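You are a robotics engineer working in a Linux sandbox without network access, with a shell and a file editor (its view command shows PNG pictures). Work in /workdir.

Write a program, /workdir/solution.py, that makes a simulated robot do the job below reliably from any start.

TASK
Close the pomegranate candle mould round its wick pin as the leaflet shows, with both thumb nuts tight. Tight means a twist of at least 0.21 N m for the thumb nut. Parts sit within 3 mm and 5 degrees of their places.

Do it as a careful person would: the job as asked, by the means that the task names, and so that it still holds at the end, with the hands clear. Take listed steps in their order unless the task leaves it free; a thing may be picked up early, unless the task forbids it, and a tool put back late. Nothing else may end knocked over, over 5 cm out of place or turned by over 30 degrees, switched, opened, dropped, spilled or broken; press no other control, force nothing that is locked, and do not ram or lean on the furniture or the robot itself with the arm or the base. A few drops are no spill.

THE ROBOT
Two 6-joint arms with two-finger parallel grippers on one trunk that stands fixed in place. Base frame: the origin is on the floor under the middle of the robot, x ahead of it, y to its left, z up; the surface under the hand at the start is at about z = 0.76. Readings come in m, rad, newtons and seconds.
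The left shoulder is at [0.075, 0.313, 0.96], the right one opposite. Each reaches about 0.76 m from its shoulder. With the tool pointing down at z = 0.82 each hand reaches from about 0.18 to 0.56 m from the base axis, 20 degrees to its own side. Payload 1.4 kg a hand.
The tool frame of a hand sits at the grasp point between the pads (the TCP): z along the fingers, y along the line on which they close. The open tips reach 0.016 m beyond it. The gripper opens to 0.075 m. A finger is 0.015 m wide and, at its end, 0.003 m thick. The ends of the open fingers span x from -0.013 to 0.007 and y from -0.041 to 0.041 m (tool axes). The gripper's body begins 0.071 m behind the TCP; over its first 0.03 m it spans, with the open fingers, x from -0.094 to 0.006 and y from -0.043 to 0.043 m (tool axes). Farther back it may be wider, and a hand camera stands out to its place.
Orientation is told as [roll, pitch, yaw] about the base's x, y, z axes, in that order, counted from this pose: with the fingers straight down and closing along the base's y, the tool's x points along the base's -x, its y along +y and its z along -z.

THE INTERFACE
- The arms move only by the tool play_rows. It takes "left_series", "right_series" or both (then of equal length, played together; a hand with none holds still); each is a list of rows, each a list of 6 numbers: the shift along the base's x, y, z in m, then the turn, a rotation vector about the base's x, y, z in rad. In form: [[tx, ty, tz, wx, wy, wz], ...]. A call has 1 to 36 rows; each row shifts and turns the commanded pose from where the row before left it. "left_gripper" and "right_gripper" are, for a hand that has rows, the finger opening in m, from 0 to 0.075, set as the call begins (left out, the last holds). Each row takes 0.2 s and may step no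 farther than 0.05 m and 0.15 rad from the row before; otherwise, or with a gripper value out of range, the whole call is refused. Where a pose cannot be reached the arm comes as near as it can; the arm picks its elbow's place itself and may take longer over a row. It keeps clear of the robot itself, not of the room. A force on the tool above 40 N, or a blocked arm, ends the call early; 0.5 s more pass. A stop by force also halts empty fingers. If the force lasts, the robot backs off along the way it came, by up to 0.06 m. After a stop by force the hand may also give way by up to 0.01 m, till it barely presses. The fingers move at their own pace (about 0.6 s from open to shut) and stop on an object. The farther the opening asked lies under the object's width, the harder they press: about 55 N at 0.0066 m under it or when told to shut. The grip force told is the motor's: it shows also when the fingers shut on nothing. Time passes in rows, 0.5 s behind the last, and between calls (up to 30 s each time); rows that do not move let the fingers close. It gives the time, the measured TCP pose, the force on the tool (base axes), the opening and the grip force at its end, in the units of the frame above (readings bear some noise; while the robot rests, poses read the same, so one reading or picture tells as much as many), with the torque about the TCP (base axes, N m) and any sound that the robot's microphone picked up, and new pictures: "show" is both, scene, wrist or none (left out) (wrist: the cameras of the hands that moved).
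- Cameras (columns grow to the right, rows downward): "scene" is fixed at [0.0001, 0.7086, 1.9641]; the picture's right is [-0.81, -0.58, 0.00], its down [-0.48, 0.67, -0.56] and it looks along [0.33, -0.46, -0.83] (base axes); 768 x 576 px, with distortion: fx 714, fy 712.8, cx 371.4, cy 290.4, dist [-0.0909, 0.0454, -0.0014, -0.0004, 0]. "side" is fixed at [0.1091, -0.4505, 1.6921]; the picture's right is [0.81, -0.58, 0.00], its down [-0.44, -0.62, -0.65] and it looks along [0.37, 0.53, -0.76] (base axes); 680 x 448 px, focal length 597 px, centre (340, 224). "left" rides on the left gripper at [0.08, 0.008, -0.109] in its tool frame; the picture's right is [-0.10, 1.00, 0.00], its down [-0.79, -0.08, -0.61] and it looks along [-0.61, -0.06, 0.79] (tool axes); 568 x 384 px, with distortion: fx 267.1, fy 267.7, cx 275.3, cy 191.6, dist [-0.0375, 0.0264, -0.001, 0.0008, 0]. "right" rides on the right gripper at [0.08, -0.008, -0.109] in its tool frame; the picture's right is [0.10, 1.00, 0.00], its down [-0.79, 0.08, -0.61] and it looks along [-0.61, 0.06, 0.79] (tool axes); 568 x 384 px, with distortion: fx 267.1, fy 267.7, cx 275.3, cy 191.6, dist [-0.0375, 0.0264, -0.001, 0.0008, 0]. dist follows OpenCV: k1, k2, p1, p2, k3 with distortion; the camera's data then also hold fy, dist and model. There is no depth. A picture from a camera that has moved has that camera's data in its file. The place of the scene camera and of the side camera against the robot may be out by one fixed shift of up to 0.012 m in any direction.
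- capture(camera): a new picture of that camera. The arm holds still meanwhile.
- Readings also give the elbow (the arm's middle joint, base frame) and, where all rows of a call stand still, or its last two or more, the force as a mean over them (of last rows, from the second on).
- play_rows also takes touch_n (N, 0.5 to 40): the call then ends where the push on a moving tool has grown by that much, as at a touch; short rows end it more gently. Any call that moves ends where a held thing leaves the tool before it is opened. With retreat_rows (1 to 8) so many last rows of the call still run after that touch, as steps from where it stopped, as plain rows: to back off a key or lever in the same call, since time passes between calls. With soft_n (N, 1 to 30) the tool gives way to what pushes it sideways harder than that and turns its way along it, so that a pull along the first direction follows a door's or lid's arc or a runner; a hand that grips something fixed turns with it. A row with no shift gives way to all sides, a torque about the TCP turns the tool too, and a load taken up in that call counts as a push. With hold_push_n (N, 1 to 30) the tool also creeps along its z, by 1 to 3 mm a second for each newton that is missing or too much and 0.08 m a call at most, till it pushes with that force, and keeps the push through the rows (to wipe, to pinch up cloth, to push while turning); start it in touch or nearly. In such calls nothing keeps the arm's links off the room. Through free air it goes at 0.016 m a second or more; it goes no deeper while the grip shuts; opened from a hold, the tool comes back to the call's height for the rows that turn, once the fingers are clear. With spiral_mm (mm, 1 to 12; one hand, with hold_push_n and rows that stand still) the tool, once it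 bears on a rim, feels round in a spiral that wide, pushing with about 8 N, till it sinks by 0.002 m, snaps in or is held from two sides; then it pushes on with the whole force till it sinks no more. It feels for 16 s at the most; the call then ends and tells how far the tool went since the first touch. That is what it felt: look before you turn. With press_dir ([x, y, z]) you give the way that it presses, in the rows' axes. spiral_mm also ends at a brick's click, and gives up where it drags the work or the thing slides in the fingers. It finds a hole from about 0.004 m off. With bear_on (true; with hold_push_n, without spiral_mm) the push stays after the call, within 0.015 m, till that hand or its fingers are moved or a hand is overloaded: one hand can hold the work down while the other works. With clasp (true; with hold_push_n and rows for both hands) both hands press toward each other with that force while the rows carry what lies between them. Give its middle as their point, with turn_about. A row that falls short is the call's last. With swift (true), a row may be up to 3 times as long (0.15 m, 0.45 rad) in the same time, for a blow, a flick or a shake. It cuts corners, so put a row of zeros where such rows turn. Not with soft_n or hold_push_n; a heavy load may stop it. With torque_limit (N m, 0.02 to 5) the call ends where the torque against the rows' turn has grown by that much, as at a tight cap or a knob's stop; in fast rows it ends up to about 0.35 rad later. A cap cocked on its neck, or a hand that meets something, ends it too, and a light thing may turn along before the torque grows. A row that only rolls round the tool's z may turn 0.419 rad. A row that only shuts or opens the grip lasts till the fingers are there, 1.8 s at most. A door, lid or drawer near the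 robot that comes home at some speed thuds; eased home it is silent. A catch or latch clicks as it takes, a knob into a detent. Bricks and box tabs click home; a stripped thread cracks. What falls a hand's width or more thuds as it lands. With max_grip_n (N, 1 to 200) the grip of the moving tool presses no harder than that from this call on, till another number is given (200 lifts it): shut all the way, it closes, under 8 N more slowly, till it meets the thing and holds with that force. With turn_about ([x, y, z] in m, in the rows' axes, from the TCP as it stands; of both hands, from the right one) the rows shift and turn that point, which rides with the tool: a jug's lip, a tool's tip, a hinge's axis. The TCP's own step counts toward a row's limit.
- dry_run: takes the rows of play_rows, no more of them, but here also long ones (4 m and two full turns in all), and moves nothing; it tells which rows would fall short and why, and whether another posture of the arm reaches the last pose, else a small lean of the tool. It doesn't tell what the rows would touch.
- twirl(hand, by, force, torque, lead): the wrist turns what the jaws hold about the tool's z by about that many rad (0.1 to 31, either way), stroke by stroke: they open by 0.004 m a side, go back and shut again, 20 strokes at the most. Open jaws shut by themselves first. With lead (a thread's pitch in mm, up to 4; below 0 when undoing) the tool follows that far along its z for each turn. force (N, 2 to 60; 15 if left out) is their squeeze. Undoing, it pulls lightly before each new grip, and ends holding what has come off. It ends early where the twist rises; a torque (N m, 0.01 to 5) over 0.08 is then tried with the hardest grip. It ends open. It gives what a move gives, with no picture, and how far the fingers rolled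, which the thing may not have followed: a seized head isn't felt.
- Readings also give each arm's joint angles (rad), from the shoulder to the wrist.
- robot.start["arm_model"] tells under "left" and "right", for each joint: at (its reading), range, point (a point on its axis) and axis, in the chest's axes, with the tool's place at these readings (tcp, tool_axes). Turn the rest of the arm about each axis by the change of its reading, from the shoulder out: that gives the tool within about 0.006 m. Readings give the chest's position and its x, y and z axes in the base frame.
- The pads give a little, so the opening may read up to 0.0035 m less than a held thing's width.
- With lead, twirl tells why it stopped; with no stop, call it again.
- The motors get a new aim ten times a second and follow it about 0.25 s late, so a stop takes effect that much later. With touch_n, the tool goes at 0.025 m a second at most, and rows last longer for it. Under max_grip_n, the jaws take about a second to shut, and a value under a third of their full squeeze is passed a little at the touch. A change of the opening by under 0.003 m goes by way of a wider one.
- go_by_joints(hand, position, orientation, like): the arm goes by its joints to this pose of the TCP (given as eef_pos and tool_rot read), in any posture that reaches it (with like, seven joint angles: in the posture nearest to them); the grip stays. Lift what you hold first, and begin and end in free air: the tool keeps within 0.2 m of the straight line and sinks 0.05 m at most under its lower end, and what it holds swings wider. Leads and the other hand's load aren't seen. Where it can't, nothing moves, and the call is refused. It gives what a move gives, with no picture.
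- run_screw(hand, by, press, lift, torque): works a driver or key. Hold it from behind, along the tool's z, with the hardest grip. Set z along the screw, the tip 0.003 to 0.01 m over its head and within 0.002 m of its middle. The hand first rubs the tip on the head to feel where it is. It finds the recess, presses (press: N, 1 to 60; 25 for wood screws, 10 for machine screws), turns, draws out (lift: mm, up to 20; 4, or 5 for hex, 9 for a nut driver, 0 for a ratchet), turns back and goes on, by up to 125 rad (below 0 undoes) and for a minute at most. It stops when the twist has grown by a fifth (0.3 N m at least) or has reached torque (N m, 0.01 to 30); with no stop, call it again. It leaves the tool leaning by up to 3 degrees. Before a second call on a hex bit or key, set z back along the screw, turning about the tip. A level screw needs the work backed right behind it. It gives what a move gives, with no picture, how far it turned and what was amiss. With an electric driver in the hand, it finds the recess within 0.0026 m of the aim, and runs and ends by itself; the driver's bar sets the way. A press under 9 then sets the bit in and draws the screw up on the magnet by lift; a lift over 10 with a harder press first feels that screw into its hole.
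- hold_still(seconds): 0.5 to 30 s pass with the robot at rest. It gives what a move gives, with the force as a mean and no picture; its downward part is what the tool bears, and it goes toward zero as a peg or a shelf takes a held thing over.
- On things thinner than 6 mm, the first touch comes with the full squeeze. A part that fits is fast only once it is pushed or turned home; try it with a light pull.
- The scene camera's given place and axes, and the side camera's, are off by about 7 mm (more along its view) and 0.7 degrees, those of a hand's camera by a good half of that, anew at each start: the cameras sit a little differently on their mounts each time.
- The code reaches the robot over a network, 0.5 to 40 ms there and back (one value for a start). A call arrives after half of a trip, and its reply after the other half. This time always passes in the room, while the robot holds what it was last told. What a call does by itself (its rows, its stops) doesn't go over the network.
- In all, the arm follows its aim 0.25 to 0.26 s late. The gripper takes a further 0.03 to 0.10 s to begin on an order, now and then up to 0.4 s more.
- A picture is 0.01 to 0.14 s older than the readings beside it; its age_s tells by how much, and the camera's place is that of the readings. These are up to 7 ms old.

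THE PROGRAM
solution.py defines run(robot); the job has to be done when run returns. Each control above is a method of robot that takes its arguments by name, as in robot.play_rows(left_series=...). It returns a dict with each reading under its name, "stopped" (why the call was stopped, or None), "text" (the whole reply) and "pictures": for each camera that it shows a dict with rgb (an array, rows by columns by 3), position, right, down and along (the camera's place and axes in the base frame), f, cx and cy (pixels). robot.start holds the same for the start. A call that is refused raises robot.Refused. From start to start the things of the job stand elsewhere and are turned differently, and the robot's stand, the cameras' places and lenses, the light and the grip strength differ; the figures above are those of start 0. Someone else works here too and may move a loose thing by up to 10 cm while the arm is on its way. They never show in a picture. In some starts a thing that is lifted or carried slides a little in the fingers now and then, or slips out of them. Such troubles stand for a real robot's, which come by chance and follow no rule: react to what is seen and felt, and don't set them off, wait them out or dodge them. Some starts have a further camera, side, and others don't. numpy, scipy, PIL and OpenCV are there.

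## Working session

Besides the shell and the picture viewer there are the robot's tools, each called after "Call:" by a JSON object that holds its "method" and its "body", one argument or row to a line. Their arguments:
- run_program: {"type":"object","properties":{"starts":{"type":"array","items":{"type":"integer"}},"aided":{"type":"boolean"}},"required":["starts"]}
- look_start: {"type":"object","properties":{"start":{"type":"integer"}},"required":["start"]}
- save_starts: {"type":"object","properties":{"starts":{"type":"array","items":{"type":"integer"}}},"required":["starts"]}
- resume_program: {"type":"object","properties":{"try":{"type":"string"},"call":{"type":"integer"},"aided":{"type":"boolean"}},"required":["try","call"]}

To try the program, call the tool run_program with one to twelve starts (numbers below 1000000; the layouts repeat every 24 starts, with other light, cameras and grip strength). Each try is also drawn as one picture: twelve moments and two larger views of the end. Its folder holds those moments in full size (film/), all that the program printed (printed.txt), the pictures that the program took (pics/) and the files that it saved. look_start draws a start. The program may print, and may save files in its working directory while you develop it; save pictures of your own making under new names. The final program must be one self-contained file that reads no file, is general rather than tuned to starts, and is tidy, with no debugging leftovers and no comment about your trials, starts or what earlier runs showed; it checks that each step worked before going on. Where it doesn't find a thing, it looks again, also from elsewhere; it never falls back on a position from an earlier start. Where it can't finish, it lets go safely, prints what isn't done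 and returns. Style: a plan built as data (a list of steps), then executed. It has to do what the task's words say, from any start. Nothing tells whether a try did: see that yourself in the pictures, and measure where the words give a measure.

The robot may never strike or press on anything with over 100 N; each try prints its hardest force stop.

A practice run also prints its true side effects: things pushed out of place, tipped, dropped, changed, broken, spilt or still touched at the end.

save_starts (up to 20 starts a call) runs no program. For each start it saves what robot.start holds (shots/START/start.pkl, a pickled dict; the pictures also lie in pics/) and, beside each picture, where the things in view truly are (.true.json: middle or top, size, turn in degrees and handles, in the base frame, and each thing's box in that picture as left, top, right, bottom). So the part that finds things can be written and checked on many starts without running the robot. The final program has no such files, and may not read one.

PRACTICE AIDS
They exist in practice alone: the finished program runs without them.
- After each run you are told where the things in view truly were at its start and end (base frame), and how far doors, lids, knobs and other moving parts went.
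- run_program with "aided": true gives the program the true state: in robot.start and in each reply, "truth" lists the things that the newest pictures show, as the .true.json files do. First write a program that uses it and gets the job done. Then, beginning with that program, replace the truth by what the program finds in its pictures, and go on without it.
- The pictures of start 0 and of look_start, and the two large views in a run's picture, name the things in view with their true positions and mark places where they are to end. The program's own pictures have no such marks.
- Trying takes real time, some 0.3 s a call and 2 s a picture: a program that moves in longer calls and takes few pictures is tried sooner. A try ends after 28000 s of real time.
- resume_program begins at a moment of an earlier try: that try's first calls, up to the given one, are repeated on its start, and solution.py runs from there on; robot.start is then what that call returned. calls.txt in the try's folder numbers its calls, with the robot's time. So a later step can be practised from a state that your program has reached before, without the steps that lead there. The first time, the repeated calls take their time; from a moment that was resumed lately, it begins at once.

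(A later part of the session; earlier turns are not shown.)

```bash
cd /workdir && md5sum solution.py final_v12.py runs/057_start425/solution.py && grep -n -i "truth\|pickle\|imwrite\|\.load(\|start [0-9]" solution.py; wc -l solution.py; ls runs/057_start425/film; grep -c . runs/057_start4*/printed.txt; grep -h -v "holds against\|stands within\|is closed" runs/057_*/printed.txt | sort | uniq -c
```

```text
e8e49f4deff82df0e0c0476ee807fedd  solution.py
e8e49f4deff82df0e0c0476ee807fedd  final_v12.py
e8e49f4deff82df0e0c0476ee807fedd  runs/057_start425/solution.py
1796 solution.py
00_0s.png
01_50s.png
02_106s.png
03_198s.png
04_306s.png
05_470s.png
06_692s.png
07_854s.png
08_1055s.png
09_1381s.png
10_1703s.png
11_1988s.png
runs/057_start424/printed.txt:6
runs/057_start425/printed.txt:10
runs/057_start426/printed.txt:6
runs/057_start427/printed.txt:7
runs/057_start428/printed.txt:6
runs/057_start429/printed.txt:7
runs/057_start430/printed.txt:7
runs/057_start431/printed.txt:6
runs/057_start432/printed.txt:6
runs/057_start433/printed.txt:6
runs/057_start434/printed.txt:7
runs/057_start435/printed.txt:6
      1 To get the right arm's bearings: the right camera doesn't show the plate clearly.
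      4 To stand the wick pin in the lower half: the wick pin doesn't go into its place.
      1 To start the first thumb nut: the thumb nut isn't where it was.
      2 To start the first thumb nut: the thumb nut slipped out of the fingers.
```

View /workdir/runs/057_start425/film.png

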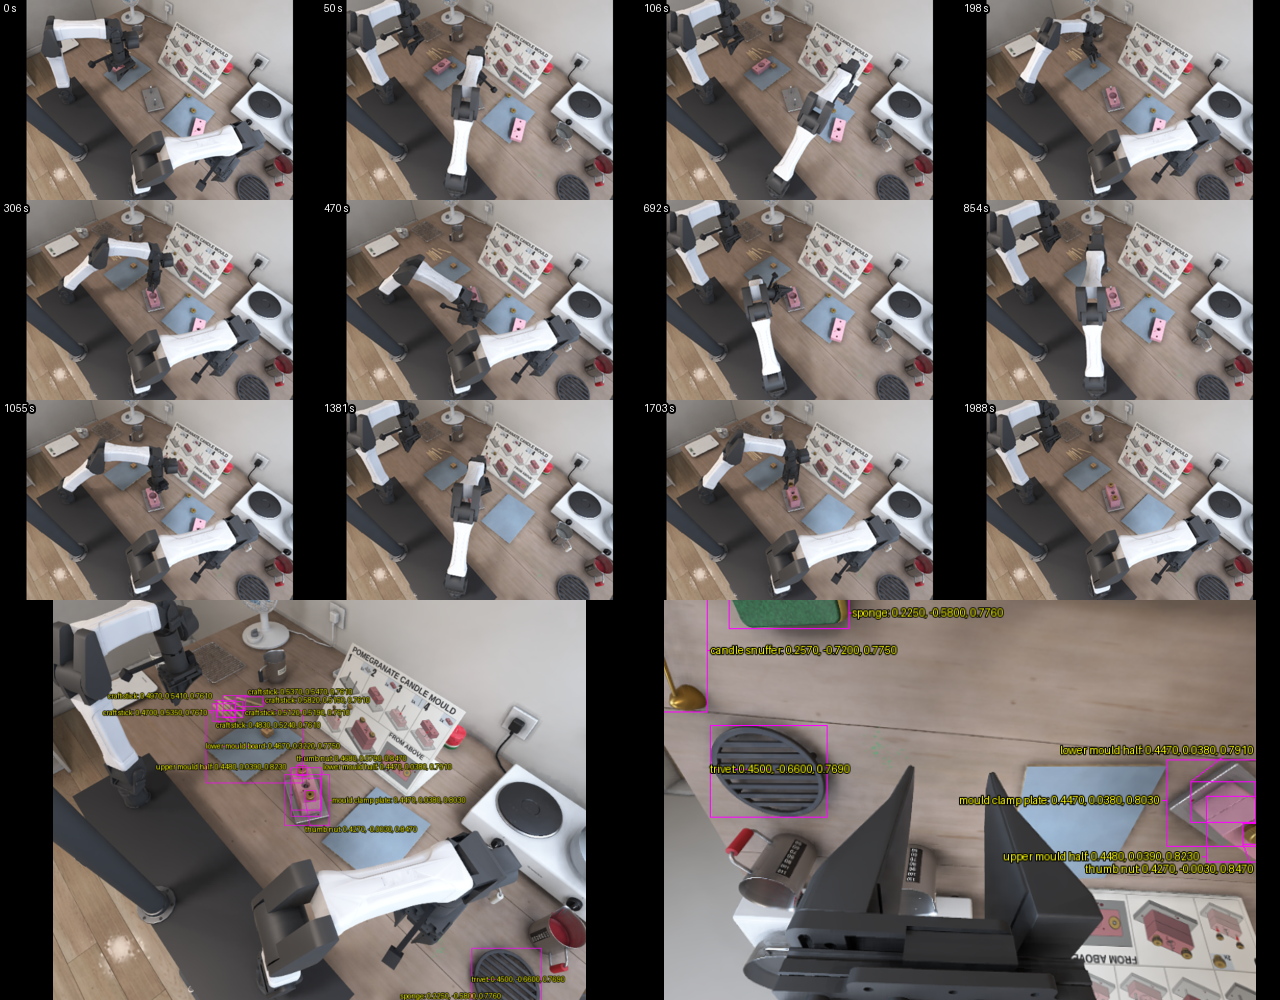

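View /workdir/runs/057_start434/film.png

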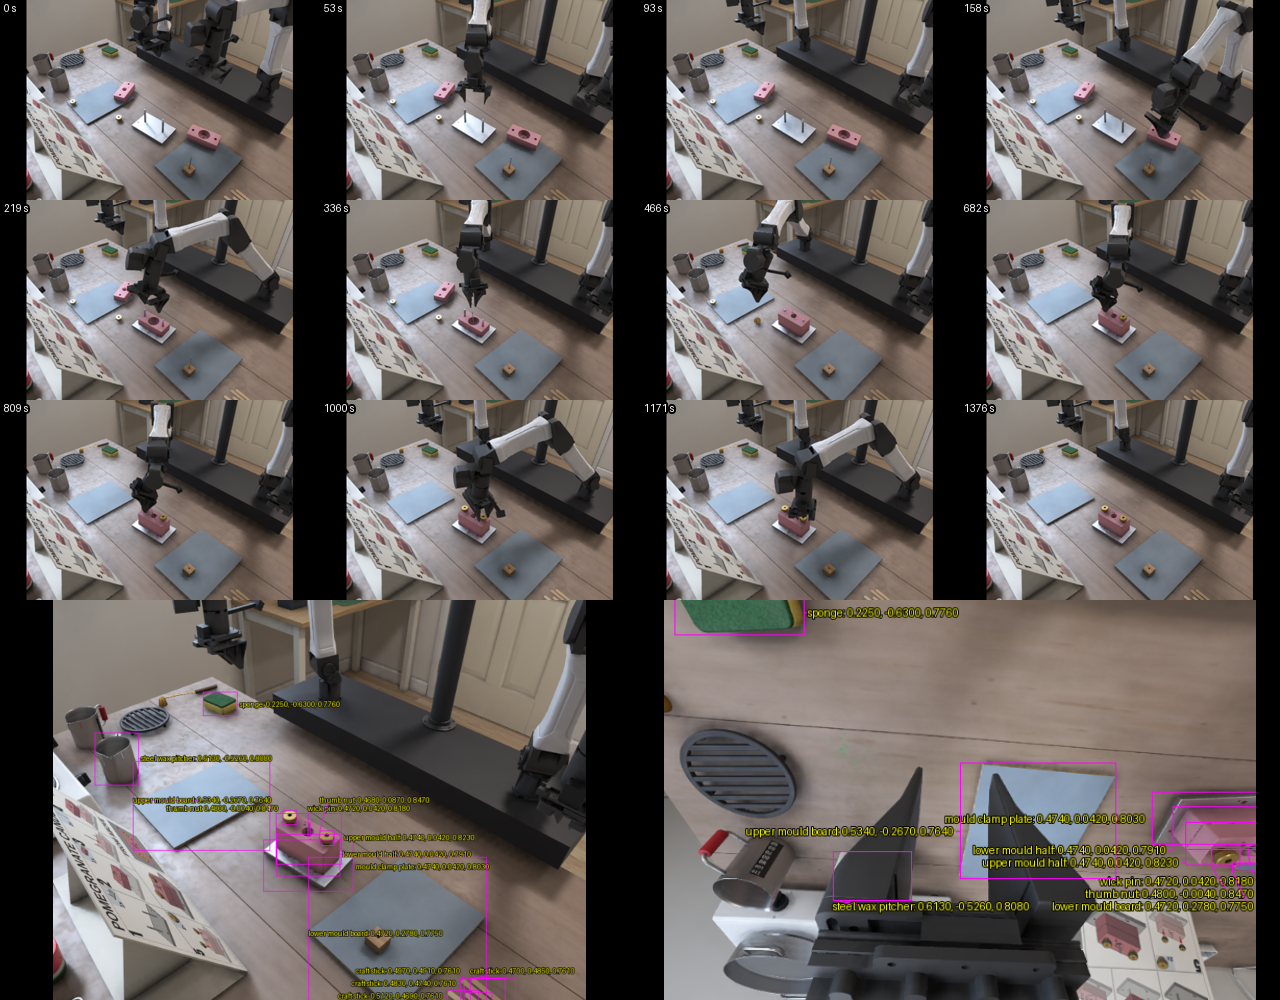

